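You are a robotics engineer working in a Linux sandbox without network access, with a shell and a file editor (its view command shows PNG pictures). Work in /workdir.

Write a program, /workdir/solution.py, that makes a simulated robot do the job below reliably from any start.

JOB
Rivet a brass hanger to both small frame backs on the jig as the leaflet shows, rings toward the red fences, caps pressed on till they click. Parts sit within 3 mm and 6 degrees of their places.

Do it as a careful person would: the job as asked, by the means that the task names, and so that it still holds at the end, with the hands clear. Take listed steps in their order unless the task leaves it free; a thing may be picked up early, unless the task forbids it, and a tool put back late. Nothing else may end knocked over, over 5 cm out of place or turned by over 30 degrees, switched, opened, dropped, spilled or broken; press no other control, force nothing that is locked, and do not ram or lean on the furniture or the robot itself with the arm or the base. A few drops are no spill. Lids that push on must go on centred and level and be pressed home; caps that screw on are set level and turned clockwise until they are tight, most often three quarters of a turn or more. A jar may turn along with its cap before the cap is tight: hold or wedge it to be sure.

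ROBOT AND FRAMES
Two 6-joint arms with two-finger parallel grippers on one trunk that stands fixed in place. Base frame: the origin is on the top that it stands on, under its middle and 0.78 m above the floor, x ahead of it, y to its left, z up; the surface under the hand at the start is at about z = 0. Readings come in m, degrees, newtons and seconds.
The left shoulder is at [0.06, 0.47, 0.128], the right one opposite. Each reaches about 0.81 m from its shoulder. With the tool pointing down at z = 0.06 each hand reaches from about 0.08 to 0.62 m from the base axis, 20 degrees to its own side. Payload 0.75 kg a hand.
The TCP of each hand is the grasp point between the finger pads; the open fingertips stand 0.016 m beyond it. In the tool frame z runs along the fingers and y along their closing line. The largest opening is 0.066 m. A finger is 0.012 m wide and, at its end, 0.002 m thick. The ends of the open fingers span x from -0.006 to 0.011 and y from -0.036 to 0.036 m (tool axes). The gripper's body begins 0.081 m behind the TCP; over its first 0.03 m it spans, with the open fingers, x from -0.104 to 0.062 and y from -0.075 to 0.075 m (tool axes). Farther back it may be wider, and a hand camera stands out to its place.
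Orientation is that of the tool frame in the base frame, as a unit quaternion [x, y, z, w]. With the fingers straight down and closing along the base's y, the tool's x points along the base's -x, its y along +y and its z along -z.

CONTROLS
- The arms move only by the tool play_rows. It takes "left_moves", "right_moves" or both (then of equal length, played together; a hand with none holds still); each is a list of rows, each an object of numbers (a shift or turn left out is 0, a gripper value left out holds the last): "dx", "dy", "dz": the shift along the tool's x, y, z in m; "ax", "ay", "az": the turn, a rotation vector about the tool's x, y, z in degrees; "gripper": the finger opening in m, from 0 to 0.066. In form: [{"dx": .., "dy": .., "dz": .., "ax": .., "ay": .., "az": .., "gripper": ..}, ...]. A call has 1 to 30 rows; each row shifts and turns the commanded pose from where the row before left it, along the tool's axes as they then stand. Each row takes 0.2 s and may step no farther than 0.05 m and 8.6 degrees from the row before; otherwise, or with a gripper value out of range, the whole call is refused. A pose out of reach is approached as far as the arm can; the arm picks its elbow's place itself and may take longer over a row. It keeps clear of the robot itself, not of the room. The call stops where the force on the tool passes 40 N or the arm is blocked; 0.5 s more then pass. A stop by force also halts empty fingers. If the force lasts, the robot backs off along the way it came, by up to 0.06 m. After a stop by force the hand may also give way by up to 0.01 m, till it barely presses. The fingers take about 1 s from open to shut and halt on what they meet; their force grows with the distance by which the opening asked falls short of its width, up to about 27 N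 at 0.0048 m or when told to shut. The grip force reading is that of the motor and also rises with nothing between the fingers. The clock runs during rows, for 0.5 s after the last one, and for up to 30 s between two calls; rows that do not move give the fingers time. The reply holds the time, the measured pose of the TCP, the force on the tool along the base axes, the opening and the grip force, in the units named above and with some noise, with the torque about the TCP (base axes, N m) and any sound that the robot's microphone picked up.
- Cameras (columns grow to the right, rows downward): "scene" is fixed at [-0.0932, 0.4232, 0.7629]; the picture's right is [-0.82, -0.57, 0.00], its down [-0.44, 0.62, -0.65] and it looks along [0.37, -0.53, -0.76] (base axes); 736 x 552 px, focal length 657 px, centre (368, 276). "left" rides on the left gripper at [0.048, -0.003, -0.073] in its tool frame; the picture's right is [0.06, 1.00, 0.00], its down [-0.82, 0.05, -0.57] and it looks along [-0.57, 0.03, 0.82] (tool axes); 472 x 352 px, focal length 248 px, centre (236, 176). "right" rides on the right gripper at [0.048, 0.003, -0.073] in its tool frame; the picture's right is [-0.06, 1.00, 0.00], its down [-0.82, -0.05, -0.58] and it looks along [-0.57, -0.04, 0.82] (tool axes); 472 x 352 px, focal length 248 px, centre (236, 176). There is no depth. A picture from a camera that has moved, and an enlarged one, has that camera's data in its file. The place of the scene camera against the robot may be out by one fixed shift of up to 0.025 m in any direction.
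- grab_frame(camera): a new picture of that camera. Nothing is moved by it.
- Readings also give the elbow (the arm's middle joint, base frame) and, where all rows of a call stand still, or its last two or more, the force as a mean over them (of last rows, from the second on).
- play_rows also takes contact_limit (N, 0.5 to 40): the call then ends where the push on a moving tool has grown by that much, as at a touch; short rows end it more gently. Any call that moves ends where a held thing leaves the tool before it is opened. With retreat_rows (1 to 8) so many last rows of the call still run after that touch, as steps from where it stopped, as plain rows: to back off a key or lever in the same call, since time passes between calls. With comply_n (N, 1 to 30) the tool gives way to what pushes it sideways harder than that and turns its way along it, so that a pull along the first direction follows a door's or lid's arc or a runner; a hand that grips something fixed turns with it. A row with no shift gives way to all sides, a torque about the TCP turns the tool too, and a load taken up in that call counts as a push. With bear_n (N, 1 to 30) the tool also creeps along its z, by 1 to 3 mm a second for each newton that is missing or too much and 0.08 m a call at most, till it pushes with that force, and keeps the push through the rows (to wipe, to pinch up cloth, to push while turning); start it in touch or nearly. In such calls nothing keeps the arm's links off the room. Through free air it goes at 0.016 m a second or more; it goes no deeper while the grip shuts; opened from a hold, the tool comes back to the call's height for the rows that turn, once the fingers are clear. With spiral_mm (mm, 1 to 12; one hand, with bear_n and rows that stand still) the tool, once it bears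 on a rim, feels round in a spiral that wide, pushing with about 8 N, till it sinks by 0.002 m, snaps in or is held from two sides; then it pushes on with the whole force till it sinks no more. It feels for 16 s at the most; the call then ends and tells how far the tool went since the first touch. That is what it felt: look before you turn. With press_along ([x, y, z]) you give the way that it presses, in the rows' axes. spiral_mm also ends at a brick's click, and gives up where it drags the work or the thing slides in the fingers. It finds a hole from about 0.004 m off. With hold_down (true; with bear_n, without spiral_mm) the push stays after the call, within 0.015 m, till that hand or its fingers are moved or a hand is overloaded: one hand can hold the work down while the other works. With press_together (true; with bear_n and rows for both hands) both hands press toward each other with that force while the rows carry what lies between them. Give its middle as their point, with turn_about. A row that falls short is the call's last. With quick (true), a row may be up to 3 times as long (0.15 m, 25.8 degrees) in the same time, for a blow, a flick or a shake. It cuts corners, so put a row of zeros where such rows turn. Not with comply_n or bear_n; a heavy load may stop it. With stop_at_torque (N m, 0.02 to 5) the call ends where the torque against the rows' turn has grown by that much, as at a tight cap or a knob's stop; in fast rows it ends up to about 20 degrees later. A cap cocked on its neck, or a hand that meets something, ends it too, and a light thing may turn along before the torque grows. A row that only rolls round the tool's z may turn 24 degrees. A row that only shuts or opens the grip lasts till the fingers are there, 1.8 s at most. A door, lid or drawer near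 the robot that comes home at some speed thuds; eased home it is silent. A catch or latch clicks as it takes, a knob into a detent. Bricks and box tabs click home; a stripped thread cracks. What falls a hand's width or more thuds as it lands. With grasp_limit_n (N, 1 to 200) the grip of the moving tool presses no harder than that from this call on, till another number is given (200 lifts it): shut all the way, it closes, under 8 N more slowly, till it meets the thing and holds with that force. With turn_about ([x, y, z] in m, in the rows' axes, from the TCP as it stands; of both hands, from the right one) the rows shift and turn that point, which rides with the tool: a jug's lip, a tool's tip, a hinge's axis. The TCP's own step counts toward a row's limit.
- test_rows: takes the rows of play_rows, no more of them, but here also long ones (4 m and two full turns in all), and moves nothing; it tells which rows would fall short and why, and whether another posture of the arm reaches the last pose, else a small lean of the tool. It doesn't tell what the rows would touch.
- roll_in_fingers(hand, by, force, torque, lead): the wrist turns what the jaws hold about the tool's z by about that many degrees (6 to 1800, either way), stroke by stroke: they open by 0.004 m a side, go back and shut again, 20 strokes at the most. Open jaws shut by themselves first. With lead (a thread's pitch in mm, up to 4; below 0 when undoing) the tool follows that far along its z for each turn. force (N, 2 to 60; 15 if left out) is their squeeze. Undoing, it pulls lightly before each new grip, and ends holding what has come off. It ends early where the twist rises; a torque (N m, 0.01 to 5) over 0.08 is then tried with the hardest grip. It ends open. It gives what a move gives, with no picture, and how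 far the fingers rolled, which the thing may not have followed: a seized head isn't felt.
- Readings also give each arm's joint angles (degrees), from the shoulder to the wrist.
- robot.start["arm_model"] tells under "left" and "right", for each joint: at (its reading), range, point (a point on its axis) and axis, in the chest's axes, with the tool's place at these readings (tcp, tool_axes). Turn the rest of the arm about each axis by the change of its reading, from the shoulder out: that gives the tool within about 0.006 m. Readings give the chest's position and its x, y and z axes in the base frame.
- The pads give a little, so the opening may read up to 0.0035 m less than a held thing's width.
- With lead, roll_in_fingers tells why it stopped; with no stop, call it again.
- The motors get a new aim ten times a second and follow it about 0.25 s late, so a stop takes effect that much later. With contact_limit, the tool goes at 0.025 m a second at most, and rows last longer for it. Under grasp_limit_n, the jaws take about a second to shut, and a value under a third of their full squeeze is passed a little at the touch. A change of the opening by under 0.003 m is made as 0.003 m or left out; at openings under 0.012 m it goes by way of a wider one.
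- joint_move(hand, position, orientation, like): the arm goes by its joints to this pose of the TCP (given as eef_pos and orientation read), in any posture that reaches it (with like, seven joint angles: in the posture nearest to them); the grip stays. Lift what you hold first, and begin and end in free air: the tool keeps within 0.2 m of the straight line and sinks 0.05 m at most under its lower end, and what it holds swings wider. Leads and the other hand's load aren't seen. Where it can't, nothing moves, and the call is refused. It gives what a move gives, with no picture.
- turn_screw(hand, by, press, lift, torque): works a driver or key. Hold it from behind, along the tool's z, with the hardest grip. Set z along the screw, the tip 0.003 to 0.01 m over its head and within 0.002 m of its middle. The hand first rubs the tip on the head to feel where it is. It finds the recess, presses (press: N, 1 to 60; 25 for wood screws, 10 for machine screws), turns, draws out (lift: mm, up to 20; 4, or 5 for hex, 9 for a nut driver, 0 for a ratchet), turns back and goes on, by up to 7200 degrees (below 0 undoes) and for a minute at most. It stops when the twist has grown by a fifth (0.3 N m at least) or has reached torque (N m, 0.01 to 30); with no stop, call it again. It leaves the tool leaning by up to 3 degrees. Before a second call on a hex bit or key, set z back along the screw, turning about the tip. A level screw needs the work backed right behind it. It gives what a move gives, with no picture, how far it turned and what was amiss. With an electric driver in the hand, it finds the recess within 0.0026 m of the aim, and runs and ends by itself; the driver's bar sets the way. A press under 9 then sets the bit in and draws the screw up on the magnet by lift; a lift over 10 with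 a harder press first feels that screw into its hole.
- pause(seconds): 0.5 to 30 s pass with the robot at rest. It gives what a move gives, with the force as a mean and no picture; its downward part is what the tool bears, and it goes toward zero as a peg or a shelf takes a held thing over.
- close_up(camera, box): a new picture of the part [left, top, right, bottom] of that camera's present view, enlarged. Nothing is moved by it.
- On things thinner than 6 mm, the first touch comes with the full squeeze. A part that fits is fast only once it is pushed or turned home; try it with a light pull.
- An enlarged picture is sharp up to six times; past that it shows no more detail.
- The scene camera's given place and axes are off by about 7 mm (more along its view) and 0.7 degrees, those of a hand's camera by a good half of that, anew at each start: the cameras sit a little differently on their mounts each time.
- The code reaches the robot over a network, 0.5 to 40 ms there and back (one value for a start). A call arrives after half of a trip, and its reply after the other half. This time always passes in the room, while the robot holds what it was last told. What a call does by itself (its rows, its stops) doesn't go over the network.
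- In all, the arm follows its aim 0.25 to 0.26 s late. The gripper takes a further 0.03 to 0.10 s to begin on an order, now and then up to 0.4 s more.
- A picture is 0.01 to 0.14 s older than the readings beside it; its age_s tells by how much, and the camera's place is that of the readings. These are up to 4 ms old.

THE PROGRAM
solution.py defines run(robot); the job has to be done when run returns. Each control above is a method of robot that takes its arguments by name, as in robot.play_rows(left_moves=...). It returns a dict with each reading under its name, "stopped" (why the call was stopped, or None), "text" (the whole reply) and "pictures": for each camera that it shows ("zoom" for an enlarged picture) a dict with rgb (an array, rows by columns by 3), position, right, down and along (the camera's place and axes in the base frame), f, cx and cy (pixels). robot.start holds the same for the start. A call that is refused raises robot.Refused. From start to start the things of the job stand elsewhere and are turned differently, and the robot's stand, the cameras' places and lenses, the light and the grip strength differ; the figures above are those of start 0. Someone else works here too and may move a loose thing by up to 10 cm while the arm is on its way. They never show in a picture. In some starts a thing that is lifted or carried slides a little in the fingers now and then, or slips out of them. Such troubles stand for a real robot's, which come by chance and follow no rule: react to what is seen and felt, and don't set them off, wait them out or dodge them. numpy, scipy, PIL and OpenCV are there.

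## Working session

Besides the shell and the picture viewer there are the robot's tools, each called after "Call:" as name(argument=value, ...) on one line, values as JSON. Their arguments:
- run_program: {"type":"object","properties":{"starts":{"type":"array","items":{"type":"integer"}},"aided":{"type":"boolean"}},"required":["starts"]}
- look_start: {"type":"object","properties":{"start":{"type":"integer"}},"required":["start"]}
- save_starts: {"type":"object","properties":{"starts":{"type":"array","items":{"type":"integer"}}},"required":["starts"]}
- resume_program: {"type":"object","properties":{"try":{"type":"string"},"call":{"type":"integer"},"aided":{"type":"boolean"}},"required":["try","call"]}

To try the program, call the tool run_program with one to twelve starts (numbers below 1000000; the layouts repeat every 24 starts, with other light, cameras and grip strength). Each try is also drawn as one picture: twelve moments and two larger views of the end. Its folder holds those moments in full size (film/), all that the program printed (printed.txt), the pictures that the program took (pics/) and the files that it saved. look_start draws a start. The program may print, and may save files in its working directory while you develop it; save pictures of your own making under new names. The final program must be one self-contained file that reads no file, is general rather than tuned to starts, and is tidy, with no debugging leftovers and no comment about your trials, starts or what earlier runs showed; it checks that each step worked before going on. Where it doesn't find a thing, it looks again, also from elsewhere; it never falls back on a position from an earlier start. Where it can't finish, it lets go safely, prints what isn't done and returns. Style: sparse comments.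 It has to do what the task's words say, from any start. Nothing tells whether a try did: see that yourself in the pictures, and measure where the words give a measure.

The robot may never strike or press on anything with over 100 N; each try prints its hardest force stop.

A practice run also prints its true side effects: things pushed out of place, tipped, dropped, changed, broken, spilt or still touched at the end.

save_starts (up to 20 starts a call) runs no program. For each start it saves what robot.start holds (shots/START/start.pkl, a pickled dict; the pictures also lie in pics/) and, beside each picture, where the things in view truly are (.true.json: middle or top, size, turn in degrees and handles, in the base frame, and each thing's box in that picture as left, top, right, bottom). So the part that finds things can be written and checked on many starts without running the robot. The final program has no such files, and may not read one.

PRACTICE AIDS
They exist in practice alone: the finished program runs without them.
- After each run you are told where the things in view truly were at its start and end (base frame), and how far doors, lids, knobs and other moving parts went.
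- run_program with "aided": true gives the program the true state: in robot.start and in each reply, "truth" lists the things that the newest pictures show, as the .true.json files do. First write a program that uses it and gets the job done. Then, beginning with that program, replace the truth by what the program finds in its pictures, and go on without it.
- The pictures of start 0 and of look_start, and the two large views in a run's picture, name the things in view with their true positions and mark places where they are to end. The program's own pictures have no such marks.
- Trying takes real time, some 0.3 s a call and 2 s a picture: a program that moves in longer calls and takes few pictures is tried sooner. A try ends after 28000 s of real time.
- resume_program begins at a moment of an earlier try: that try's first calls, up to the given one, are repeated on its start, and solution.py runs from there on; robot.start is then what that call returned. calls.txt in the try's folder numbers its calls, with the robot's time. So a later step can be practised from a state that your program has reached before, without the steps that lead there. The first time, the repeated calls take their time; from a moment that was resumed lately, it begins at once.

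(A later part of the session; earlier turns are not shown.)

```bash
cd /workdir; cat dev/plan.py
```

```text
def finger_points(width):
    back = np.r_[0:0.06:0.003, 0.06:0.09:0.008]
    half, thick = np.minimum(0.005 + 0.36 * back, 0.027), np.minimum(0.002 + 0.43 * back, 0.026)
    return np.vstack([np.column_stack([TIP[0] + a * half, side * (width / 2 + b * thick), TIP[2] - back])
                      for side in (-1, 1) for a in (-1, -0.5, 0, 0.5, 1) for b in (0, 1)])


HAND_POINTS = np.vstack([box_points(*map(np.array, corners), 0.015) for corners in (
    ((-0.023, -0.075, -0.106), (0.023, 0.075, -0.08)), ((-0.036, -0.03, -0.19), (0.036, 0.03, -0.1)),
    ((0.04, -0.01, -0.092), (0.062, 0.01, -0.066)), ((-0.105, -0.022, -0.158), (-0.05, 0.022, -0.11)))])


def block(lo, hi):
    lo, hi = np.array(lo), np.array(hi)
    return pose(np.eye(3), (lo + hi) / 2), (hi - lo) / 2


def slab(T):
    return T @ spot(0, 0, -0.001), BACK.half + 0.0025 * Z


def distance(P, solid):
    d = np.abs(apply(inv(solid[0]), P)) - solid[1]
    return np.linalg.norm(np.maximum(d, 0), axis=-1) + np.minimum(d.max(-1), 0)


class Room:
    """What the arms have to keep clear of."""

    def __init__(self, arms):
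        self.arms, self.loose, self.trail, self.misses, self.clicks = arms, {}, None, [], {}
        for arm in arms:
            arm.pair = arms
        self.fixed = [block((-0.14, -0.34, -0.05), (0.14, 0.34, BOARD_Z)), block((-0.115, -0.13, 0), (0.115, 0.13, 0.019)),
                      (pose(turn(Y, 25), (0.245, -0.1, 0.12)), vec(0.03, 0.215, 0.155))]
        for s in (-1, 1):
            y, h = s * ANVIL_Y, ANVIL_HALF
            self.fixed += [block((-0.06, y - h, 0), (0.091, y + h, ANVIL_Z)), block((0.091, y - h, 0), (0.103, y + h, 0.058)),
                           block((-0.055, s * STAND_Y - 0.025, 0), (0.055, s * STAND_Y + 0.025, ANVIL_Z)),
                           block((-0.027, s * POST_Y - 0.005, 0), (0.017, s * POST_Y + 0.005, POST_Z))]
        self.fixed.append((pose(turn(Z, -75), (-0.075, 0.4, 0.039)), vec(0.031, 0.016, 0.039)))
        self.stacks = [block((0.03, y - 0.015, 0), (0.085, y + 0.015, 0.063)) for y in (-ANVIL_Y, ANVIL_Y)]
        for s in (-1, 1):
            self.loose["back", s] = slab(spot(0, s * STAND_Y, ANVIL_Z))
            self.loose["hanger", s] = block((-0.027, s * POST_Y - 0.015, 0.02), (0.026, s * POST_Y + 0.015, 0.03))
        self.clutter = [block((-0.11, 0.37, 0), (0.4, 0.7, 0.08)), block((0.11, -0.7, 0), (0.4, -0.39, 0.08))]

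    def solids(self):
        return self.fixed + list(self.loose.values())

    def missed(self, P):
        """How often the fingers have shut in vain at a place."""
        return sum(np.linalg.norm(P - Q) < 0.005 for Q in self.misses)

    def level(self, P):
        """The height of whatever lies at these places."""
        z = np.zeros(np.shape(P)[:-1])
        for T, half in self.solids():
            over = np.all(np.abs(apply(inv(T), P * vec(1, 1, 0) + T[2, 3] * Z)[..., :2]) < half[:2], -1)
            z = np.where(over, np.maximum(z, T[2, 3] + half[2]), z)
        return z

    def in_sight(self, eye, P):
        seen = np.ones(len(P), bool)
        for T, half in self.solids():
            a, b = apply(inv(T), P), apply(inv(T), eye)
            t = (np.stack([-half, half])[:, None] - a) / (b - a + 1e-12)
            seen &= np.maximum(t.min(0).max(1), 0) > np.minimum(t.max(0).min(1), 1)
        return seen

    def limbs(self, arm, q):
        joints = apply(arm.base, arm.kin.chain(q + arm.offsets)[1])
        t = np.linspace(0, 1, 10)[:, None]
        return np.vstack([a + t * (b - a) for a, b in ((joints[1], joints[2]), (joints[2], joints[4]))])

    def body_room(self, T):
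        body = apply(T, HAND_POINTS)
        return min([body[:, 2].min()] + [distance(body, s).min() for s in self.solids() + self.clutter])

    def hand_room(self, T, width, load=None, floor=True):
        """The hand's distance from things; without floor, from none that lie below the fingertips."""
        P = apply(T, finger_points(width) if load is None else np.vstack([finger_points(width), load]))
        low = -1 if floor else P[:, 2].min() + 0.001
        return min([self.body_room(T)] + [P[:, 2].min()] * floor
                   + [distance(P, s).min() for s in self.solids() + self.stacks * floor if s[0][2, 3] + s[1][2] > low])

    def body_points(self, arm, q):
        """Points that stand for a whole arm, and their radii."""
        limbs = self.limbs(arm, q)
        hand = apply(arm.tool(q), np.vstack([HAND_POINTS[::3], finger_points(arm.width)[::17]]))
        return np.vstack([limbs, hand]), np.r_[np.full(len(limbs), 0.04), np.full(len(hand), 0.005)]

    def arm_room(self, arm, q):
        P, radii = self.body_points(arm, q)
        limbs, hand = P[radii > 0.01], P[radii < 0.01]
        trunk = np.linalg.norm(P[:, :2] - arm.base[:2, 3], axis=1) - radii - np.where(P[:, 2] < 0.08, 0.06, 0.03)
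        foot = np.linalg.norm(hand[:, :2] - limbs[0, :2], axis=1) - np.interp(hand[:, 2], (0.1, 0.17, 0.22), (0.105, 0.08, 0))
        own = np.linalg.norm(hand[:, None] - limbs[:10], axis=2) - 0.035
        return min([gaps.min() for gaps in (trunk, foot, own)]
                   + [distance(limbs, s).min() - 0.04 for s in self.fixed + self.clutter])

    def other(self, arm):
        return self.arms[self.arms[0] is arm]

    def room(self, arm, q):
        (A, a), (B, b) = self.body_points(arm, q), self.body_points(self.other(arm), self.other(arm).q)
        apart = np.linalg.norm(A[:, None] - B, axis=2) - a[:, None] - b
        load = apply(arm.held[1], arm.held[0].points[::2]) if arm.held else None
        return min(self.hand_room(arm.tool(q), arm.width, load), self.arm_room(arm, q), apart.min())

    def route(self, arm, T, *onward):
        """Straight up, across by the joints, straight down; as low as leaves room, and open to the poses onward."""
        goal = arm.posture(T)
        if goal is None:
            return None
        now, ways = arm.tool(), []
        onward = [arm.solve(P, goal) for P in onward]
        if any(q is None for q in onward):
            return None
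        for height in (0, 0.07, 0.1, 0.13, 0.16, 0.2, 0.24):
            up, down = (arm.rise(q, height - P[2, 3]) for q, P in ((arm.q, now), (goal, T)))
            n = 2 + int(np.abs(down[-1] - up[-1]).max() / 0.07)
            across = [up[-1] + t * (down[-1] - up[-1]) for t in (1 - np.cos(np.linspace(0, np.pi, n + 1))) / 2]
            room = min(self.room(arm, q) for q in across)
            path = up[1:] + across[1:] + down[-2::-1]
            if room > 0.018 and arm.can(path, onward):
                return path
            if 0.004 < room <= 0.018:
                ways.append((room, path))
        return next((path for _, path in sorted(ways, key=lambda w: -w[0]) if arm.can(path, onward)), None)

    def reach(self, arm, T, *onward, grip=None):
        """Go to a pose if there is a way."""
        for _ in range(3):
            path = self.route(arm, T, *onward)
            if path is None:
                break
            arm.follow(path, grip)
            if np.linalg.norm(gap(arm.tool(), T)[:3]) < 0.012:
                return True
        return False

    def travel(self, arm, T, grip=None):
        if not self.reach(arm, T, grip=grip):
            raise Trouble(f"no clear way for the {arm.side} hand")

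    def visit(self, arm, T):
        """Go to a pose to look from, if there is ample room."""
        q = arm.posture(T)
        if q is None or min(self.hand_room(T, OPEN), self.arm_room(arm, q)) < 0.022:
            return False
        self.park(self.other(arm))
        return self.reach(arm, T, grip=OPEN)

    def park(self, arm):
        T = arm.base @ pose(facing(0), (0.26, arm.sign * 0.41, 0.22))
        if np.linalg.norm(gap(arm.tool(), T)[:3]) > 0.025:
            self.travel(arm, T)
```

```bash
cd /workdir; cat dev/small.py
```

```text
LEVEL = (0.002, 0.002, 0.0001, 1e-5, 1e-5, 1e-5)
FLAT = (0.003, 0.003, 0.0001, 0.002, 0.002, 0.1)
PLUMB = (0.003, 0.003, 0.001, 0.002, 0.002, 0.1)
FREE = (0.003, 0.003, 0.003, 0.1, 0.1, 0.1)


def tilt(T):
    return np.degrees(np.arccos(np.clip(T[2, 2], -1, 1)))


def lies(T):
    return abs(T[2, 2]) < 0.7


def heading(v):
    return np.degrees(np.arctan2(v[1], v[0]))


def watch(arm, shape, T, span, spread=FLAT):
    view = arm.zoom(apply(T, shape.middle), 1.1 * shape.radius + span)
    score, T = recognise(view, shape, [T], span, spread)
    keep_view("watch", view, (shape.name, T, score))
    return score, T


def look_at(room, P, reach, arms=None, yaws=(-40, -90, 0, 90, -140, 45)):
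    """Bring the nearest camera that can get there to a fresh view of a place; gives its arm."""
    for arm in sorted(arms or room.arms, key=lambda arm: np.linalg.norm(arm.tool()[:3, 3] - P)):
        for lean, yaw in itertools.product((0, 20, 40), yaws):
            T = aimed(arm, facing(arm.sign * yaw, lean), P, reach)
            fresh = np.linalg.norm(gap(arm.tool(), T)[3:]) > 0.1
            if fresh and room.in_sight((T @ arm.mount)[:3, 3], P[None] + 0.002 * Z)[0] and room.visit(arm, T):
                return arm
    raise Trouble("there is no place to look from")


def strain(room, arm, T, width, margin):
    """How awkward a pose is for precise work, 0 at best; None where it will not do."""
    free = room.hand_room(T, width, floor=False)
    q = arm.posture(T) if free > margin else None
    if q is None or q[2] < 0.6 or arm.solve(shifted(T, 0.035 * Z), q) is None or room.arm_room(arm, q) < 0.005:
        return None
    intrusion = -min(distance(apply(T, finger_points(width)), s).min() for s in room.clutter)
    return (max(0, 1 - free / 0.008) ** 2 * 3 + max(0, 1 - q[2]) * 2 + max(0, q[2] - 2.5) * 5 + max(0, 0.6 - q[4]) * 2
            + 0.05 * abs(q[5]) + 15 * max(0, intrusion))


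def endwise(T, R):
    return abs(T[:3, 2] @ R[:, 1]) > 0.7


def slant(T, R):
    return np.degrees(np.arccos(np.clip(-R[:, 2] @ T[:3, 2], -1, 1)))


def waist_of(shape, T, R):
    """The two rims between which fingers with axes R hold a part; a rivet is taken by its head from that side."""
    return shape.profile[1:3] if shape is RIVET and slant(T, R) > 132 else shape.waist


def girth(shape, T, R):
    return 0.018 if shape is HANGER else shape.profile[-1, 1] if endwise(T, R) else 2 * waist_of(shape, T, R)[0, 0]


def pinch(shape, T, R):
    """The tool pose with axes R whose fingertips best cover the waist of a part at T, and how well (0 to 1)."""
    if shape is HANGER:
        return tip_at(R, apply(T, (0.011, 0, -0.0025 * (abs(T[2, 3] - POST_Z) < 0.003)))), 1
    (radius, s0), (_, s1) = waist_of(shape, T, R)
    P = apply(T, shape.points)
    waist = apply(T, np.outer(np.linspace(s0, s1, 12), Z))
    wider = P[np.hypot(*shape.points[:, :2].T) > radius + 0.001][:0 if endwise(T, R) else None]
    lowest = P[:, 2].min() + (0.0025 if not lies(T) else 0 if len(wider) else 0.0015) + 0.005 * abs(R[2, 0])
    ahead, heights = np.meshgrid(np.arange(-0.008, 0.0081, 0.0005), lowest + np.arange(0, 0.006, 0.0005))
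    tips = waist.mean(0) * (1, 1, 0) + np.outer(ahead, np.cross(R[:, 1], Z)) + np.outer(heights, Z)

    def depth(points):
        x, _, z = np.moveaxis((points - tips[:, None]) @ R, -1, 0)
        return np.minimum(-z, 0.005 - 0.36 * z - np.abs(x))

    cover = np.sqrt(np.clip(depth(waist) / 0.006, 0, 1)).mean(1)
    if len(wider):
        cover *= depth(wider).max(1) < (-0.0022 if lies(T) else -0.003)
    return tip_at(R, tips[cover.argmax()]), cover.max()


def grasps(room, arm, shape, T):
    """Ways to take a part, with their cost; one that is not upright is taken so that the wrist can right it."""
    if shape is HANGER:
        ways = itertools.product([heading(T[:3, 0])], range(-20, 21, 10))
    elif lies(T):
        ways = itertools.product(heading(T[:3, 2]) + vec(0, 180, -15, 15, 165, 195, 90, -90), range(-45, 46, 5))
    else:
        ways = itertools.product(range(0, 360, 15), (-45, -35, -25, -12, 0, 12, 25, 35, 45))
    for R in itertools.starmap(facing, ways):
        G, cover = pinch(shape, T, R)
        eye = (shifted(G, 0.01 * Z) @ arm.mount)[:3, 3]
        if cover > 0.15 and room.in_sight(eye, apply(T, shape.middle)[None])[0]:
            cost = strain(room, arm, G, girth(shape, T, R) + SPARE, 0.0015)
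            if cost is not None:
                yield cost + slant(T, R) / 30 + max(0, 0.5 - cover) * 4 + 8 * abs(R[:, 1] @ T[:3, 2]), arm, R


def in_hand(arm, shape, H):
    """The pose of the held part in the tool's frame, as it is seen now."""
    if arm.width < 0.003:
        raise Trouble(f"the {shape.name} has left the hand")
    view = arm.zoom(apply(arm.tool() @ H, shape.middle), 1.1 * shape.radius + 0.004)
    score, T = recognise(view, shape, [arm.tool() @ H], 0.004, LEVEL)
    keep_view("watch", view, (shape.name, T, score))
    log("in hand", round(score, 2), arm.width, gap(H, inv(arm.tool()) @ T)[:3] * 1e3, diagnose(arm, view, shape, T))
    arm.held = shape, inv(arm.tool()) @ T if score > 0.25 else H
    return arm.held[1]


def pick(room, shape, T, side):
    """Take a small part, rather with the hand of this side; gives the arm and the part's pose in the tool's frame."""
    options = [o for arm in room.arms for o in grasps(room, arm, shape, T)]
    options.sort(key=lambda o: o[0] + (o[1].sign != side) * (1 if side > 0 else 8))
    for _, arm, R in options[:30]:
        G, width = pinch(shape, T, R)[0], girth(shape, T, R)
        room.park(room.other(arm))
        if room.reach(arm, shifted(G, 0.022 * Z), G, grip=width + SPARE):
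            break
    else:
        raise Trouble(f"the {shape.name} is out of reach")
    on_floor = abs(apply(G, TIP)[2] - room.level(apply(G, TIP))) < 0.001 + 0.005 * abs(R[2, 0])
    score, seen = watch(arm, shape, T, 0.006, FLAT if lies(T) else PLUMB)
    log("pick", arm.side, shape.name, round(tilt(T)), round(heading(-R[:, 0])), round(180 - tilt(pose(R, Z))), endwise(T, R), "seen", round(score, 2), gap(T, seen)[:3] * 1e3)
    if score < 0.2:
        raise Trouble(f"the {shape.name} is no longer where it was")
    if lies(T) or shape is HANGER:
        R = turn(Z, np.degrees(gap(T, seen)[5])) @ R
    C = apply(seen, shape.middle)
    G = shifted(pinch(shape, seen, R)[0], (0, 0.0015, -0.001)[room.missed(C) % 3] * Z)
    at = arm.poise(G, TIP, 0.004, 8e-4)
    arm.follow([at(0.002), at(-0.0012 * on_floor)], free=False)
    log("at", gap(G, arm.tool())[:3] * 1e3)
    if abs(arm.grip(0, 15) + 0.001 - width) > 0.002:
        log("width", arm.width)
        release(arm)
        room.misses.append(C)
        raise Trouble(f"the fingers missed the {shape.name}")
    H = inv(arm.tool()) @ seen
    across = H[:3, 1 if shape is HANGER else 2]
    wanted = np.sign(across[1]) * Y if shape is HANGER or endwise(T, R) else unit(across * (1, 0, 1))
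    waist = 0.011 * X if shape is HANGER else waist_of(shape, T, R)[:, 1].mean() * Z
    H = tip_at(rot(np.cross(across, wanted)) @ H[:3, :3], apply(H, waist) * (1, 0, 1), waist)
    H = in_hand(arm, shape, H)
    arm.move(shifted(arm.tool(), 0.025 * Z), 0.01)
    return arm, in_hand(arm, shape, H)


def release(arm):
    arm.grip(min(OPEN, arm.width + SPARE))
    arm.held = None
    arm.move(shifted(arm.tool(), 0.022 * Z), 0.008)


def upright_hold(room, arm, shape, H, P):
    """The tool axes that stand a held part upright at P with the least strain."""
    level = rot(np.cross(H[:3, 2], Z) * np.radians(tilt(H)) / max(1e-9, np.hypot(*H[:2, 2])))
    holds = [H[:3, :3].T] if shape is HANGER else [turn(Z, yaw) @ level for yaw in range(0, 360, 15)]
    options = [(strain(room, arm, tip_at(R, P, H[:3, 3]), arm.width + SPARE, 0.0003), R) for R in holds if R[2, 2] < -0.6]
    return min((o for o in options if o[0] is not None), key=lambda o: o[0], default=(None, None))[1]


def set_aright(room, arm, shape, H, spots):
    """Put a held part down as nearly upright as the wrist allows, or else lying so that the next grip can right it."""
    options, width = [], arm.width + SPARE
    for P, yaw, lean in itertools.product(spots, range(0, 360, 15), range(-60, 61, 10)):
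        R = facing(yaw, lean)
        T = pose(R, np.zeros(3)) @ H
        stands = tilt(T) < shape.topples
        if not stands and abs(tilt(T) - shape.lying) > 25:
            continue
        low = min(apply(T, shape.points)[:, 2].min(), (finger_points(width) @ R[2]).min())
        G = pose(R, P + (0.0008 - low) * Z - apply(T, shape.middle) * (1, 1, 0))
        rest = shifted(shape.resting(np.eye(3) if stands else turn(Z, heading(T[:3, 2])) @ turn(Y, shape.lying)), P)
        cost = strain(room, arm, G, width, 0.0003)
        if cost is not None and not stands:
            again = [strain(room, arm, pinch(shape, rest, facing(heading(T[:3, 2]) + a, b))[0], width, 0.0003)
                     for a, b in ((0, -40), (180, 40))]
            cost += 8 + min([5] + [more for more in again if more is not None])
        if cost is not None:
            options.append((cost + abs(tilt(T) - tilt(rest)) / 15, G, rest))
    for _, G, rest in sorted(options, key=lambda o: o[0])[:12]:
        if room.reach(arm, shifted(G, 0.015 * Z), G):
            break
    else:
        raise Trouble(f"no way to turn the {shape.name} over")
    at = arm.poise(G, TIP, 0.003, 0.001)
    arm.follow([at(0.001), at(0)], free=False)
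    log("aright", round(tilt(arm.tool() @ H)), rest[:3, 3], gap(G, arm.tool())[:3] * 1e3)
    release(arm)
    return rest


def set_on(room, arm, shape, H, R, mark, T, depth):
    """Find a mark near T, lower a held part along its axis to some depth below it, and let go."""
    aside = unit(R[:, 0] * (1, 1, 0)) * (0.017 if shape is HANGER else 0.013)
    room.travel(arm, tip_at(R, T[:3, 3] + 0.018 * Z - aside, H[:3, 3]))
    score, seen = watch(arm, mark, T, 0.004, LEVEL)
    log("target", round(score, 2), gap(T, seen)[:3] * 1e3)
    if score < 0.25:
        raise Trouble(f"the {mark.name} is not to be seen")
    P = room.trail = seen[:3, 3]
    for _ in range(4):
        H = in_hand(arm, shape, H)
        origin = H[:3, 3]
        arm.move(tip_at(R, P + 0.009 * Z, origin), 0.01)
        at = arm.poise(tip_at(R, P, origin), origin, 0.002, 5e-4)
        arm.follow([at(-h) for h in np.linspace(0, depth, 4)], free=False)
        off = apply(arm.tool(), origin) - P
        slid = np.linalg.norm(in_hand(arm, shape, H)[:3, 3] - origin)
        log("down", off * 1e3, round(slid * 1e3, 1), arm.force)
        if np.hypot(*off[:2]) < 0.0015 and (mark is POCKET or off[2] + 1.5 * slid < -0.5 * depth):
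            return release(arm)
        if mark is STUB:
            score, resting = watch(arm, shape, pose(R @ H[:3, :3], P), 0.005, LEVEL)
            H = inv(arm.tool()) @ resting if score > 0.25 else H
        arm.move(shifted(arm.tool(), 0.01 * Z), 0.005)
    raise Trouble(f"the {shape.name} does not go on")
```

```bash
cd /workdir; cat dev/search.py dev/backs.py
```

```text
def floors(room, view, C):
    """Where the line of sight through C meets something that a part could lie on."""
    P = np.array([view.on_level(view.project(C), z + 0.006) - 0.006 * Z for z in FLOORS])
    around = room.level(P[:, None] + 0.004 * vec(X, Y, -X, -Y))
    return P[np.any(np.abs(around - np.maximum(P[:, 2:], 0)) < 0.002, 1)]


def identify(room, arm, shape, C, span):
    """How a part near C lies and how sure that is; not at all where another kind of part fits better."""
    view = arm.zoom(C, 1.1 * shape.radius + span)
    places = floors(room, view, C)
    if not len(places):
        return 0, None
    kinds = [shape] + [kind for kind in (RIVET, CAP) if kind is not shape and shape is not HANGER]
    fits = [max((recognise(view, kind, [shifted(rest, P) for rest in kind.rests()], span, FLAT, 1) for P in places),
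                key=lambda f: f[0]) for kind in kinds]
    keep_view("watch", view, (shape.name, fits[0][1], fits[0][0]))
    log("identify", shape.name, np.round([f[0] for f in fits], 2), apply(fits[0][1], shape.middle) * 1e3, round(tilt(fits[0][1])), truth_near(arm.robot, C))
    return fits[0][0] * (fits[0][0] >= fits[-1][0]), fits[0][1]


def scan(room, view, shape):
    """The places at which a picture seems to show a part, the likeliest first."""
    P = patch(-0.3, 0.3, -0.52, 0.52, 0, 0.04)
    P[:, 2] = room.level(P)
    near = view.inside(view.project(P), -25) & (P[:, 2] < 0.07) & (np.linalg.norm(P - view.T[:3, 3], axis=1) < 0.36)
    rests, places = shape.rests(20), []
    found = [f for place in P[near] for f in match(view, shape, [shifted(T, place) for T in rests], 0.023, 1)]
    for score, T in sorted(found, key=lambda f: -f[0]):
        C = apply(T, shape.middle)
        if all(np.linalg.norm(view.project(C) - view.project(D)) > 22 for _, D in places):
            places.append((score, C))
    keep_view("scan", view, (shape.name, places[:8]))
    return places


class Search:
    """Looks over the bench bit by bit, always where most of the likely places are still unseen."""

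    def __init__(self, room, focus, spread):
        self.room, self.tried = room, set()
        P = patch(-0.26, 0.24, -0.48, 0.48, 0, 0.015)
        P[:, 2] = room.level(P) + 0.005
        self.cells = P[P[:, 2] < 0.07]
        self.weight = np.exp(-0.5 * (((self.cells[:, :2] - focus[:2]) / spread) ** 2).sum(1)) + 0.002

    def covered(self, arm, T, sight):
        u, v = (arm.lens.pixel(apply(inv(T @ arm.mount), self.cells)) / arm.lens.size).T
        return sight & (np.abs(u - 0.5) < 0.47) & (v > 0.04) & (v < np.where(np.abs(u - 0.5) < 0.13, 0.46, 0.31))

    def advance(self):
        """Go to the next place to look from; gives the arm that is there."""
        options = []
        for eye in patch(-0.2, 0.16, -0.4, 0.4, 0.25, 0.06):
            sight = (np.linalg.norm((self.cells - eye)[:, :2], axis=1) < 0.2) & self.room.in_sight(eye, self.cells)
            for arm, yaw, lean in itertools.product(self.room.arms, range(0, 360, 45), (-10, 10)):
                key, T = (arm.side, *eye, yaw, lean), tip_at(facing(yaw, lean), eye, arm.mount[:3, 3])
                if key not in self.tried and arm.sign * eye[1] > -0.02:
                    options.append((self.weight @ self.covered(arm, T, sight), key, arm, T, sight))
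        for _, key, arm, T, sight in sorted(options, key=lambda o: -o[0]):
            self.tried.add(key)
            if self.room.visit(arm, T):
                self.weight[self.covered(arm, arm.tool(), sight)] *= 0.08
                return arm
        raise Trouble("there is no place left to look from")

    def confirm(self, shape, C):
        """The pose of the part near C as seen from close by, or None."""
        for reach in (0.13, 0.18):
            try:
                score, T = identify(self.room, look_at(self.room, C, reach), shape, C, 0.008)
            except Trouble:
                continue
            if score > 0.25:
                return T
        return None

    def find(self, shape, skip):
        """The pose of a part, other than one at the places to skip (middle and radius)."""
        for k in range(24):
            arm = self.advance()
            log("survey", arm.side, (arm.tool() @ arm.mount)[:3, 3] * 1e3, round(heading(-arm.tool()[:3, 0])))
            w, h = arm.lens.size * 0.53
            views = [arm.enlarge((x, 0, x + w, h)) for x in (0, arm.lens.size[0] - w)]
            places = sorted((p for view in views for p in scan(self.room, view, shape)), key=lambda p: -p[0])
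            places = [C for _, C in places if all(np.hypot(*(C - P)[:2]) > r for P, r in skip)]
            fits = []
            for C in places[:7]:
                fits.append(identify(self.room, arm, shape, C, 0.005))
                if fits[-1][0] > 0.33:
                    break
            score, T = max(fits, key=lambda f: f[0], default=(0, None))
            if score > max(0.16, 0.22 - 0.02 * k):
                C = apply(T, shape.middle)
                closer = self.confirm(shape, C)
                if closer is not None or score > 0.4:
                    return T if closer is None else closer
                skip = skip + [(C, 0.004)]
        raise Trouble(f"no {shape.name} is to be found")


def fit_outline(arm, view, T):
    """Refine the pose of a back by its outline in a whole view and its hole in an enlarged one; gives how clear the hole is."""
    near = arm.zoom(apply(T, BACK.hole), 0.02)
    sharp, hole = recognise(near, HOLE, [T @ spot(*BACK.hole)], 0.007, LEVEL)
    keep_view("watch", near, ("hole", hole, sharp))
    T, rim = tip_at(T[:3, :3], hole[:3, 3], BACK.hole), HOLE.edges(spot(*BACK.hole), None)
    for final, reaches in ((False, (10, 8, 6, 4, 3)), (True, (3, 2, 2))):
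        sides = BACK.edges(np.eye(4), apply(inv(T), view.T[:3, 3]), final)
        model = lambda x, v: carried(T @ nudge(x), sides if v is view else rim)
        T = T @ nudge(fit_edges([view, near], model, (0.005, 0.005, 0.005, 0.05, 0.1, 0.1), reaches)[0])
    keep_view("watch", view, ("frame back", T, sharp))
    return sharp, T


def see_back(room, arm):
    """The pose of this side's back, which lies near where it last was; its hole tells the ends apart."""
    x, y = room.loose["back", arm.sign][0][:2, 3]
    look_at(room, vec(x, y, BACK_Z), 0.27, [arm], (-90, -60, 90))
    view = arm.look()
    places = patch(x - 0.02, x + 0.02, y - 0.02, y + 0.02, ANVIL_Z, 0.015)
    score, T = recognise(view, BACK, [pose(turn(Z, a), P) for a in range(0, 180, 4) for P in places], 0.008, FLAT)
    keep_view("watch", view, ("frame back", T, score))
    ends = [T, T @ pose(turn(Z, 180), np.zeros(3))]
    holes = [watch(arm, HOLE, E @ spot(*BACK.hole), 0.002 if on_stand(T, arm.sign) else 0.008, LEVEL)[0] for E in ends]
    T = ends[np.argmax(holes)]
    log("back", round(score, 2), np.round(holes, 2), T[:3, 3] * 1e3, round(heading(T[:3, 0]), 1))
    if score < 0.25 or max(holes) < 0.25:
        raise Trouble("the frame back is not to be seen")
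    T = T if on_stand(T, arm.sign) else fit_outline(arm, view, T)[1]
    room.loose["back", arm.sign] = slab(T)
    return T


def on_stand(T, side):
    return abs(T[0, 3]) < 0.05 and abs(T[1, 3] - side * STAND_Y) < 0.025


def swing_back(room, arm, T, goal, angle):
    """Turn a back on its stand: one finger pins it near the middle while the other pushes its long edge."""
    way, middle, plans = np.sign(angle), apply(T, BACK.middle), []
    for finger, side in itertools.product((1, -1), (0, 180)):
        first, poses = heading(T[:3, 0]) + side - 48 * way, []
        for t in np.linspace(0, 1, 4 + int(abs(angle) / 6)):
            about = turn(Z, first + t * (1.08 * angle + 6 * way))
            pin = middle + t * (goal - middle) + 0.013 * about @ X - 0.005 * Z
            poses.append(tip_at(about @ turn(Y, 4.5) @ facing(90 * finger), pin, TIP + finger * 0.034 * Y))
        path = [arm.posture(poses[0])]
        for P in poses:
            path.append(None if path[-1] is None else arm.solve(P, path[-1]))
        if path[-1] is not None:
            drift = turn(Z, heading(T[:3, 0]) + side + angle / 2) @ Y * angle * 1.5e-4
            cost = np.linalg.norm(middle + drift - goal) + 0.001 * np.abs(np.array(path)[:, 5]).max()
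            plans.append((cost, poses[0], path[1:]))
    for _, first, path in sorted(plans, key=lambda p: p[0]):
        if room.reach(arm, shifted(first, 0.025 * Z), first, grip=OPEN):
            arm.move(shifted(first, 0.009 * Z), 0.01)
            arm.follow(arm.line(first, 0.003) + path[1:], free=False)
            log("turned", round(angle), gap(arm.tool(path[-1]), arm.tool())[:3] * 1e3, arm.force)
            return arm.move(shifted(arm.tool(), 0.025 * Z), 0.008)
    raise Trouble("the frame back cannot be turned round")


def square_back(room, arm):
    """Have this side's back lie on its stand, hole toward the fences and near end turned away from the shoulder."""
    y = arm.sign * STAND_Y
    for _ in range(9):
        T = see_back(room, arm)
        angle = (16 * arm.sign - heading(T[:3, 0]) + 180) % 360 - 180
        if not on_stand(T, arm.sign):
            take_back(room, arm, T, y)
            return_back(room, arm)
        elif abs(angle) < 7 and -0.015 < T[0, 3] < 0.005 and abs(T[1, 3] - y) < 0.012:
            return T
        else:
            swing_back(room, arm, T, vec(-0.004, y + 0.003 * arm.sign, BACK_Z), angle / np.ceil(abs(angle) / 65 + 1e-9))
    raise Trouble("the frame back will not lie square")


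def edge_grips(room, arm, T, y):
    """Level grips on the near end of a back that also serve over the anvil at y, the best first."""
    options = []
    for across, yaw, roll in itertools.product((-0.032, -0.016, 0, 0.016, 0.032), range(-35, 36, 5), (-90, 90)):
        G = tip_at(facing(yaw, 83, roll), vec(-0.07, across, 0.026))
        lever, fingers = abs(np.cross(apply(G, TIP), G[:3, 2])[2]), apply(T @ G, finger_points(OPEN))
        if lever > 0.03 or min(distance(fingers, solid).min() for solid in room.fixed) < 0.003:
            continue
        poses = [place @ shifted(G, -back * G[:3, 2]) for place in (spot(0, y, ANVIL_Z), T) for back in (0.04, 0)]
        joints = [arm.posture(P) for P in poses]
        if all(q is not None for q in joints):
            free = min([0.012] + [room.body_room(P) for P in poses] + [0.002 + room.arm_room(arm, q) / 3 for q in joints])
            options += [(0.2 * lever + 3e-5 * abs(yaw) - free, T @ G)] * int(free > 0.003)
    return [G for _, G in sorted(options, key=lambda o: o[0])]


def take_back(room, arm, T, y):
    """Pinch the overhanging end of a back and lift it."""
    for G in edge_grips(room, arm, T, y):
        before = shifted(G, -0.04 * G[:3, 2] - 0.005 * Z)
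        if room.reach(arm, shifted(before, 0.03 * Z), before, G, grip=OPEN):
            break
    else:
        raise Trouble("the end of the frame back is out of reach")
    arm.follow(arm.line(before, 0.01))
    arm.move(G, 0.01)
    log("in", gap(G, arm.tool())[:3] * 1e3, np.degrees(gap(G, arm.tool())[3:]), np.degrees(arm.q), apply(inv(T) @ G, TIP) * 1e3)
    if arm.grip(0) < 0.001:
        raise Trouble("the fingers missed the frame back")
    tips = apply(arm.tool(), TIP)
    R = rot(np.cross(T[:3, 2], arm.tool()[:3, 1] * np.sign(G[2, 1]))) @ T[:3, :3]
    H = inv(arm.tool()) @ tip_at(R, tips, apply(inv(T), tips) * (1, 1, 0) + 0.0015 * Z)
    del room.loose["back", arm.sign]
    arm.held = BACK, H
    arm.move(shifted(arm.tool(), 0.02 * Z), 0.01)


def over_rivet(room, H, tip):
    """The tool pose that has a held back's hole at a rivet's tip, sloping no more than keeps the hand off the bench."""
    for slope in np.arange(6, 20, 0.5):
        if room.body_room(tip_at(turn(Y, slope), tip * (1, 1, 0) + ANVIL_Z * Z, vec(POCKET_X, 0, 0.05 * np.radians(-slope)))
                          @ inv(H)) > 0.008:
            break
    return tip_at(turn(Y, slope), tip, BACK.hole) @ inv(H)


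def see_held_back(arm, watcher, span):
    view, T = watcher.look(), arm.tool() @ arm.held[1]
    score, T = recognise(view, BACK, [T @ pose(turn(Z, a), np.zeros(3)) for a in range(-12, 13, 2)], span, FREE)
    sharp, T = fit_outline(watcher, view, T)
    log("held", round(score, 2), round(sharp, 2), gap(arm.tool() @ arm.held[1], T)[:3] * 1e3, np.degrees(rotvec(T[:3, :3])), "hole", apply(T, BACK.hole) * 1e3)
    if score < 0.35 or sharp < 0.25:
        raise Trouble("the frame back is not seen in the hand")
    arm.held = BACK, inv(arm.tool()) @ T
    return arm.held[1]


def let_down(room, arm):
    """Open, so that the end of the back sinks on the lower finger, and draw away."""
    T = arm.tool() @ arm.held[1]
    room.loose["back", arm.sign] = slab(pose(turn(Z, heading(T[:3, 0])), vec(*T[:2, 3], ANVIL_Z)))
    arm.grip(OPEN)
    arm.held = None
    clear = shifted(arm.tool(), min(0, 0.074 - apply(arm.tool(), TIP)[2]) * Z)
    arm.move(shifted(clear, -0.04 * clear[:3, 2] - 0.005 * Z), 0.01)
    arm.move(shifted(arm.tool(), 0.03 * Z), 0.01)


def return_back(room, arm):
    G = over_rivet(room, arm.held[1], vec(POCKET_X - 0.004, arm.sign * STAND_Y, TIP_Z))
    room.travel(arm, shifted(G, 0.018 * Z))
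    arm.follow(arm.line(G, 0.006), free=False)
    let_down(room, arm)


def lay_back(room, arm, watcher, tip):
    """Thread a held back on to a rivet, guided by the other hand's camera."""
    aim = vec(min(tip[0], POCKET_X) - 0.0002, *tip[1:])
    room.travel(arm, shifted(over_rivet(room, arm.held[1], aim), 0.018 * Z))
    for k in range(5):
        H = see_held_back(arm, watcher, 0.015)
        arm.move(shifted(over_rivet(room, H, aim), 0.011 * Z), 0.01)
        if k == 0:
            continue
        at = arm.poise(shifted(over_rivet(room, H, aim), 0.003 * Z), apply(H, BACK.hole), 0.002, 5e-4, 1)
        arm.follow([at(0), at(-0.0025), at(-0.005)], free=False)
        score, stub = watch(watcher, CROWN, spot(*tip), 0.002, LEVEL)
        sharp, seen = watch(watcher, HOLE, arm.tool() @ H @ spot(*BACK.hole), 0.004, LEVEL)
        log("down", (apply(arm.tool() @ H, BACK.hole) - tip) * 1e3, "stub", round(score, 2), (stub[:3, 3] - tip) * 1e3, "hole", round(sharp, 2), (seen[:3, 3] - tip) * 1e3)
        if min(score, sharp) > 0.4 and np.hypot(*gap(stub, seen)[:2]) < 0.0017:
            return let_down(room, arm)
        arm.move(shifted(arm.tool(), 0.012 * Z), 0.006)
    raise Trouble("the frame back does not go over the rivet")
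```

```bash
cd /workdir; cat dev/job.py dev/setup.py
```

```text
def station(side, z):
    return spot(POCKET_X, side * ANVIL_Y, z)


def turning_spots(room, side):
    """Level places on the stands and anvils within reach of a hand that can serve this side."""
    P = np.array([(x, y, 0) for x, y in ((0, STAND_Y), (-0.025, ANVIL_Y), (-0.025, -ANVIL_Y), (0, -STAND_Y))])
    P[:, 2] = room.level(P)
    return P[int(side < 0):]


def seek(room, shape, side):
    """Find a part: round the place where it was lost, or else beginning on this side of the jig."""
    skip = [(station(-side, 0)[:3, 3], 0.035)] + [(vec(0, -side * POST_Y, 0), 0.02)] * (shape is HANGER)
    skip += [(P, 0.01) for P in room.misses if room.missed(P) > 2]
    if room.trail is None:
        search = Search(room, vec(0.11 if shape is CAP else -0.06, 0.24 * side), vec(0.08, 0.13))
    else:
        search = Search(room, room.trail, 0.06)
    return search.find(shape, skip)


def fetch(room, shape, side, P):
    """Get a small part into a hand that can stand it upright at P; gives the arm, its pose there and the tool's axes."""
    T = seek(room, shape, side)
    for _ in range(5):
        room.trail = apply(T, shape.middle)
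        log("found", room.trail * 1e3, round(tilt(T)))
        arm, H = pick(room, shape, T, side)
        R = upright_hold(room, arm, shape, H, P)
        if R is not None:
            return arm, H, R
        room.trail = apply(set_aright(room, arm, shape, H, turning_spots(room, side)), shape.middle)
        score, T = identify(room, look_at(room, room.trail, 0.13), shape, room.trail, 0.012)
        if score < 0.2:
            T = seek(room, shape, side)
    raise Trouble(f"the {shape.name} will not stand upright")


def inspect(room, shape, T, spread):
    """Look closely at a part that should be at T; gives how well it fits, its pose and how far off it is."""
    score, seen = watch(look_at(room, apply(T, shape.middle), 0.14), shape, T, 0.004, spread)
    log("inspect", shape.name, round(score, 2), gap(T, seen)[:3] * 1e3, np.degrees(rotvec(seen[:3, :3])))
    return score, seen, np.hypot(*gap(T, seen)[:2])


def set_rivet(room, side):
    rim = station(side, ANVIL_Z)
    arm, H, R = fetch(room, RIVET, side, rim[:3, 3])
    set_on(room, arm, RIVET, H, R, POCKET, rim, 0.003)


def rivet_is_set(room, side):
    score, T, off = inspect(room, RIVET, station(side, ANVIL_Z - 0.002), (0.002, 0.002, 0.0003, 0.15, 0.15, 1e-5))
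    return score > 0.35 and off < 0.0025 and tilt(T) < 4


def set_back(room, side):
    arm, watcher = room.arms[::side]
    T = square_back(room, arm)
    look_at(room, vec(0.01, side * ANVIL_Y, TIP_Z), 0.24, [watcher], (-90, -60, -120))
    sight_jig(watcher, watcher.look(), False, room.in_sight)
    score, tip = watch(watcher, STUB, station(side, TIP_Z), 0.003, LEVEL)
    log("tip", round(score, 2), tip[:3, 3] * 1e3)
    if score < 0.3 and not rivet_is_set(room, side):
        carry_out(room, side, set_rivet, rivet_is_set)
    if score < 0.3:
        raise Trouble("the rivet is not to be seen in its pocket")
    take_back(room, arm, T, side * ANVIL_Y)
    lay_back(room, arm, watcher, tip[:3, 3])


def back_is_set(room, side):
    home = spot(0, side * ANVIL_Y, ANVIL_Z)
    arm = look_at(room, vec(0, side * ANVIL_Y, BACK_Z), 0.25, yaws=(-90, -60, -120))
    view = arm.look()
    score, T = recognise(view, BACK, [home], 0.005, FREE)
    sharp, tip = watch(arm, CROWN, station(side, TIP_Z), 0.003, LEVEL)
    log("inspect back", round(score, 2), gap(home, T)[:3] * 1e3, np.degrees(rotvec(T[:3, :3])), round(sharp, 2), tip[:3, 3] * 1e3)
    return min(score, sharp) > 0.4 and np.linalg.norm(gap(home, T)[:3]) < 0.006 and tilt(T) < 2.8


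def set_hanger(room, side):
    post, tip = spot(PEG_X, side * POST_Y, POST_Z), station(side, TIP_Z)
    room.loose.pop(("hanger", side), None)
    score, T, _ = inspect(room, HANGER, post, FLAT)
    if score < 0.35:
        room.trail = post[:3, 3] if room.trail is None else room.trail
        T = seek(room, HANGER, side)
    room.trail = apply(T, HANGER.middle)
    arm, H = pick(room, HANGER, T, side)
    R = upright_hold(room, arm, HANGER, H, tip[:3, 3])
    if R is None:
        raise Trouble("the hanger cannot be brought to the rivet in this grip")
    set_on(room, arm, HANGER, H, R, STUB, tip, 0.0062)


def hanger_is_set(room, side):
    score, T, off = inspect(room, HANGER, station(side, BACK_Z), FREE)
    return score > 0.35 and off < 0.003 and T[2, 3] < BACK_Z + 0.004 and tilt(T) < 8 and abs(heading(T[:3, 0])) < 8


def set_cap(room, side):
    tip = station(side, TIP_Z)
    arm, H, R = fetch(room, CAP, side, tip[:3, 3] - 0.006 * Z)
    room.clicks[side] = arm.clicks
    set_on(room, arm, CAP, H, R, STUB, tip, 0.007)


def see_cap(room, side):
    """The top of the cap on this side's rivet, or None."""
    score, T, off = inspect(room, CAP, station(side, TIP_Z - 0.0065), (0.002, 0.002, 0.0005, 0.05, 0.05, 1e-5))
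    return apply(T, (0, 0, 0.01)) if score > 0.3 and off < 0.003 and tilt(T) < 12 else None


def cap_is_set(room, side):
    return see_cap(room, side) is not None


def press_cap(room, side):
    """Bear on the cap with the shut fingertips, harder step by step, till it clicks."""
    top = see_cap(room, side)
    if top is None:
        carry_out(room, side, set_cap, cap_is_set)
        raise Trouble("the cap was not on its rivet")
    arm = min(room.arms[side < 0:], key=lambda arm: np.linalg.norm(arm.tool()[:3, 3] - top))
    options = [(strain(room, arm, tip_at(facing(yaw), top), 0, 0), yaw) for yaw in range(0, 360, 30)]
    for _, yaw in sorted(o for o in options if o[0] is not None):
        G = tip_at(facing(yaw), top)
        room.park(room.other(arm))
        if room.reach(arm, shifted(G, 0.015 * Z), G, grip=0):
            break
    else:
        raise Trouble("the cap cannot be pressed")
    at = arm.poise(G, TIP, 0.002, 6e-4)
    arm.follow([at(0), at(-0.002)], free=False)
    for force in (8, 14, 19, 24, 28, 32, 34):
        if arm.clicks > room.clicks[side] or arm.press(TIP, force):
            break
        log("press", force, (apply(arm.tool(), TIP) - top) * 1e3, arm.force)
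    arm.move(shifted(arm.tool(), 0.025 * Z), 0.008)


def cap_is_home(room, side):
    return room.arms[0].clicks > room.clicks[side] and cap_is_set(room, side)


def put_down(room, arm):
    """Set down what a hand holds, on a level place if there is a way to one."""
    shape, H = arm.held
    if shape is BACK:
        return return_back(room, arm)
    lowest = np.vstack([apply(arm.tool() @ H, shape.points), apply(arm.tool(), finger_points(arm.width))])[:, 2].min()
    foot = vec(*apply(arm.tool() @ H, shape.middle)[:2], lowest - 0.001)
    for P in sorted(turning_spots(room, 1), key=lambda P: np.linalg.norm(P - foot)):
        G = shifted(arm.tool(), P - foot)
        if room.reach(arm, shifted(G, 0.015 * Z), G):
            room.trail = P
            arm.follow(arm.line(G, 0.005), free=False)
            break
    release(arm)


def recover(room):
    """After a mishap: set down what is held or note where it was lost, and get the hands free."""
    for arm in room.arms:
        try:
            if arm.held:
                shape, room.trail = arm.held[0], (arm.tool() @ arm.held[1])[:3, 3]
                if arm.grip(0, 200 if shape is BACK else 15) > 0.001:
                    put_down(room, arm)
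                elif shape is BACK:
                    room.loose["back", arm.sign] = slab(spot(*room.trail[:2], ANVIL_Z))
            arm.held = None
            if room.hand_room(arm.tool(), arm.width) < 0.015:
                release(arm)
        except Trouble as trouble:
            print(trouble)
            log("TROUBLE in recover", trouble)
            arm.held = None
            arm.grip(min(OPEN, arm.width + SPARE))


def carry_out(room, side, action, check):
    """Repeat an action till it is seen to have worked, from one side or another."""
    room.trail = None
    for _ in range(6):
        log("-----", action.__name__, side)
        for stage in (action, check, check):
            try:
                if stage(room, side) and stage is check:
                    return True
            except Trouble as trouble:
                print(trouble)
                log("TROUBLE", trouble, [f.name for f in traceback.extract_tb(trouble.__traceback__)][1:])
                recover(room)
    return False


STEPS = (((-1, 1), [("rivet in its pocket", set_rivet, rivet_is_set)]),
         ((1, -1), [("frame back on the rivet", set_back, back_is_set)]),
         ((1, -1), [("hanger on the rivet", set_hanger, hanger_is_set)]),
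         ((-1, 1), [("cap on the rivet", set_cap, cap_is_set), ("cap pressed home", press_cap, cap_is_home)]))


def run(robot):
    robot = Recorder(robot)
    room = Room([Arm(robot, "left"), Arm(robot, "right")])
    undone = {side: [name for _, steps in STEPS for name, _, _ in steps] for side in (1, -1)}
    try:
        prepare(room)
        for sides, steps in STEPS:
            for side, (name, action, check) in itertools.product(sides, steps):
                if undone[side][0] == name and carry_out(room, side, action, check):
                    undone[side].remove(name)
        for arm in room.arms:
            room.park(arm)
    except Trouble as trouble:
        print(trouble)
        log("TROUBLE in run", trouble)
    for arm in room.arms:
        if undone[arm.sign]:
            print(f"Not done on the {arm.side}: {', '.join(undone[arm.sign])}.")
    log("END", undone)


def aimed(arm, R, target, reach):
    """The tool pose with axes R whose camera has the target in its free upper part, reach away."""
    sight = arm.mount[:3, :3] @ unit(vec(0, -0.38, 1))
    return pose(R, target - R @ (arm.mount[:3, 3] + reach * sight))


def locate(room):
    left, right = room.arms
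    for arm, x, y in ((right, 0.27, -0.1), (left, 0.27, 0.08), (right, 0.35, -0.15), (right, 0.2, -0.1)):
        for each in room.arms:
            each.base = each.stand = np.eye(4)
            T = pose(facing(0), (x, y, 0.25) if each is arm else (0.26, each.sign * 0.41, 0.25))
            each.move(T, grip=0.066)
        arm.base = arm.stand = inv(find_jig(arm.look()))
        if sight_jig(arm, arm.look(), True):
            return arm
    raise Trouble("the jig is not to be seen")


def calibrate(room, arm):
    s, views = arm.sign, []
    for yaw, lean, roll, y, reach in ((-90, 12, -90, 0.02, 0.27), (-90, 5, -20, 0.02, 0.24), (-60, 0, -110, 0.03, 0.2),
                                      (0, 0, 0, 0.064, 0.17), (-10, 35, 0, 0.02, 0.22), (-25, 70, -90, 0.03, 0.26),
                                      (-140, 25, -140, 0.02, 0.22), (-90, 35, 0, 0.0, 0.22)):
        R = facing(s * yaw, lean, s * roll)
        for T in (aimed(arm, R, vec(0.02, s * (y + more), ANVIL_Z), reach) for more in (0, 0.03, 0.06)):
            if room.visit(arm, T):
                views.append(arm.look())
                sight_jig(arm, views[-1], len(arm.sightings) < 3)
                break
        else:
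            log("skip", yaw, lean, roll)
    if len(arm.sightings) < 4:
        raise Trouble(f"the {arm.side} camera does not find the jig")
    before = arm.mount
    sight_fingers(arm, views)
    log("fingers", (apply(before @ inv(arm.mount), TIP) - TIP) * 1e3)
    log(arm.side, "offsets", np.degrees(arm.errors[:6]), "mount", arm.errors[6:9] * 1e3, np.degrees(arm.errors[9:12]),
        "base", inv(arm.base)[:3, 3] * 1e3, np.degrees(rotvec(arm.base[:3, :3])), "band", np.degrees(arm.band))


def prepare(room):
    first = locate(room)
    second = room.other(first)
    second.base = first.base
    calibrate(room, first)
    room.park(first)
    second.base = second.stand = first.base
    calibrate(room, second)
    room.park(second)
```

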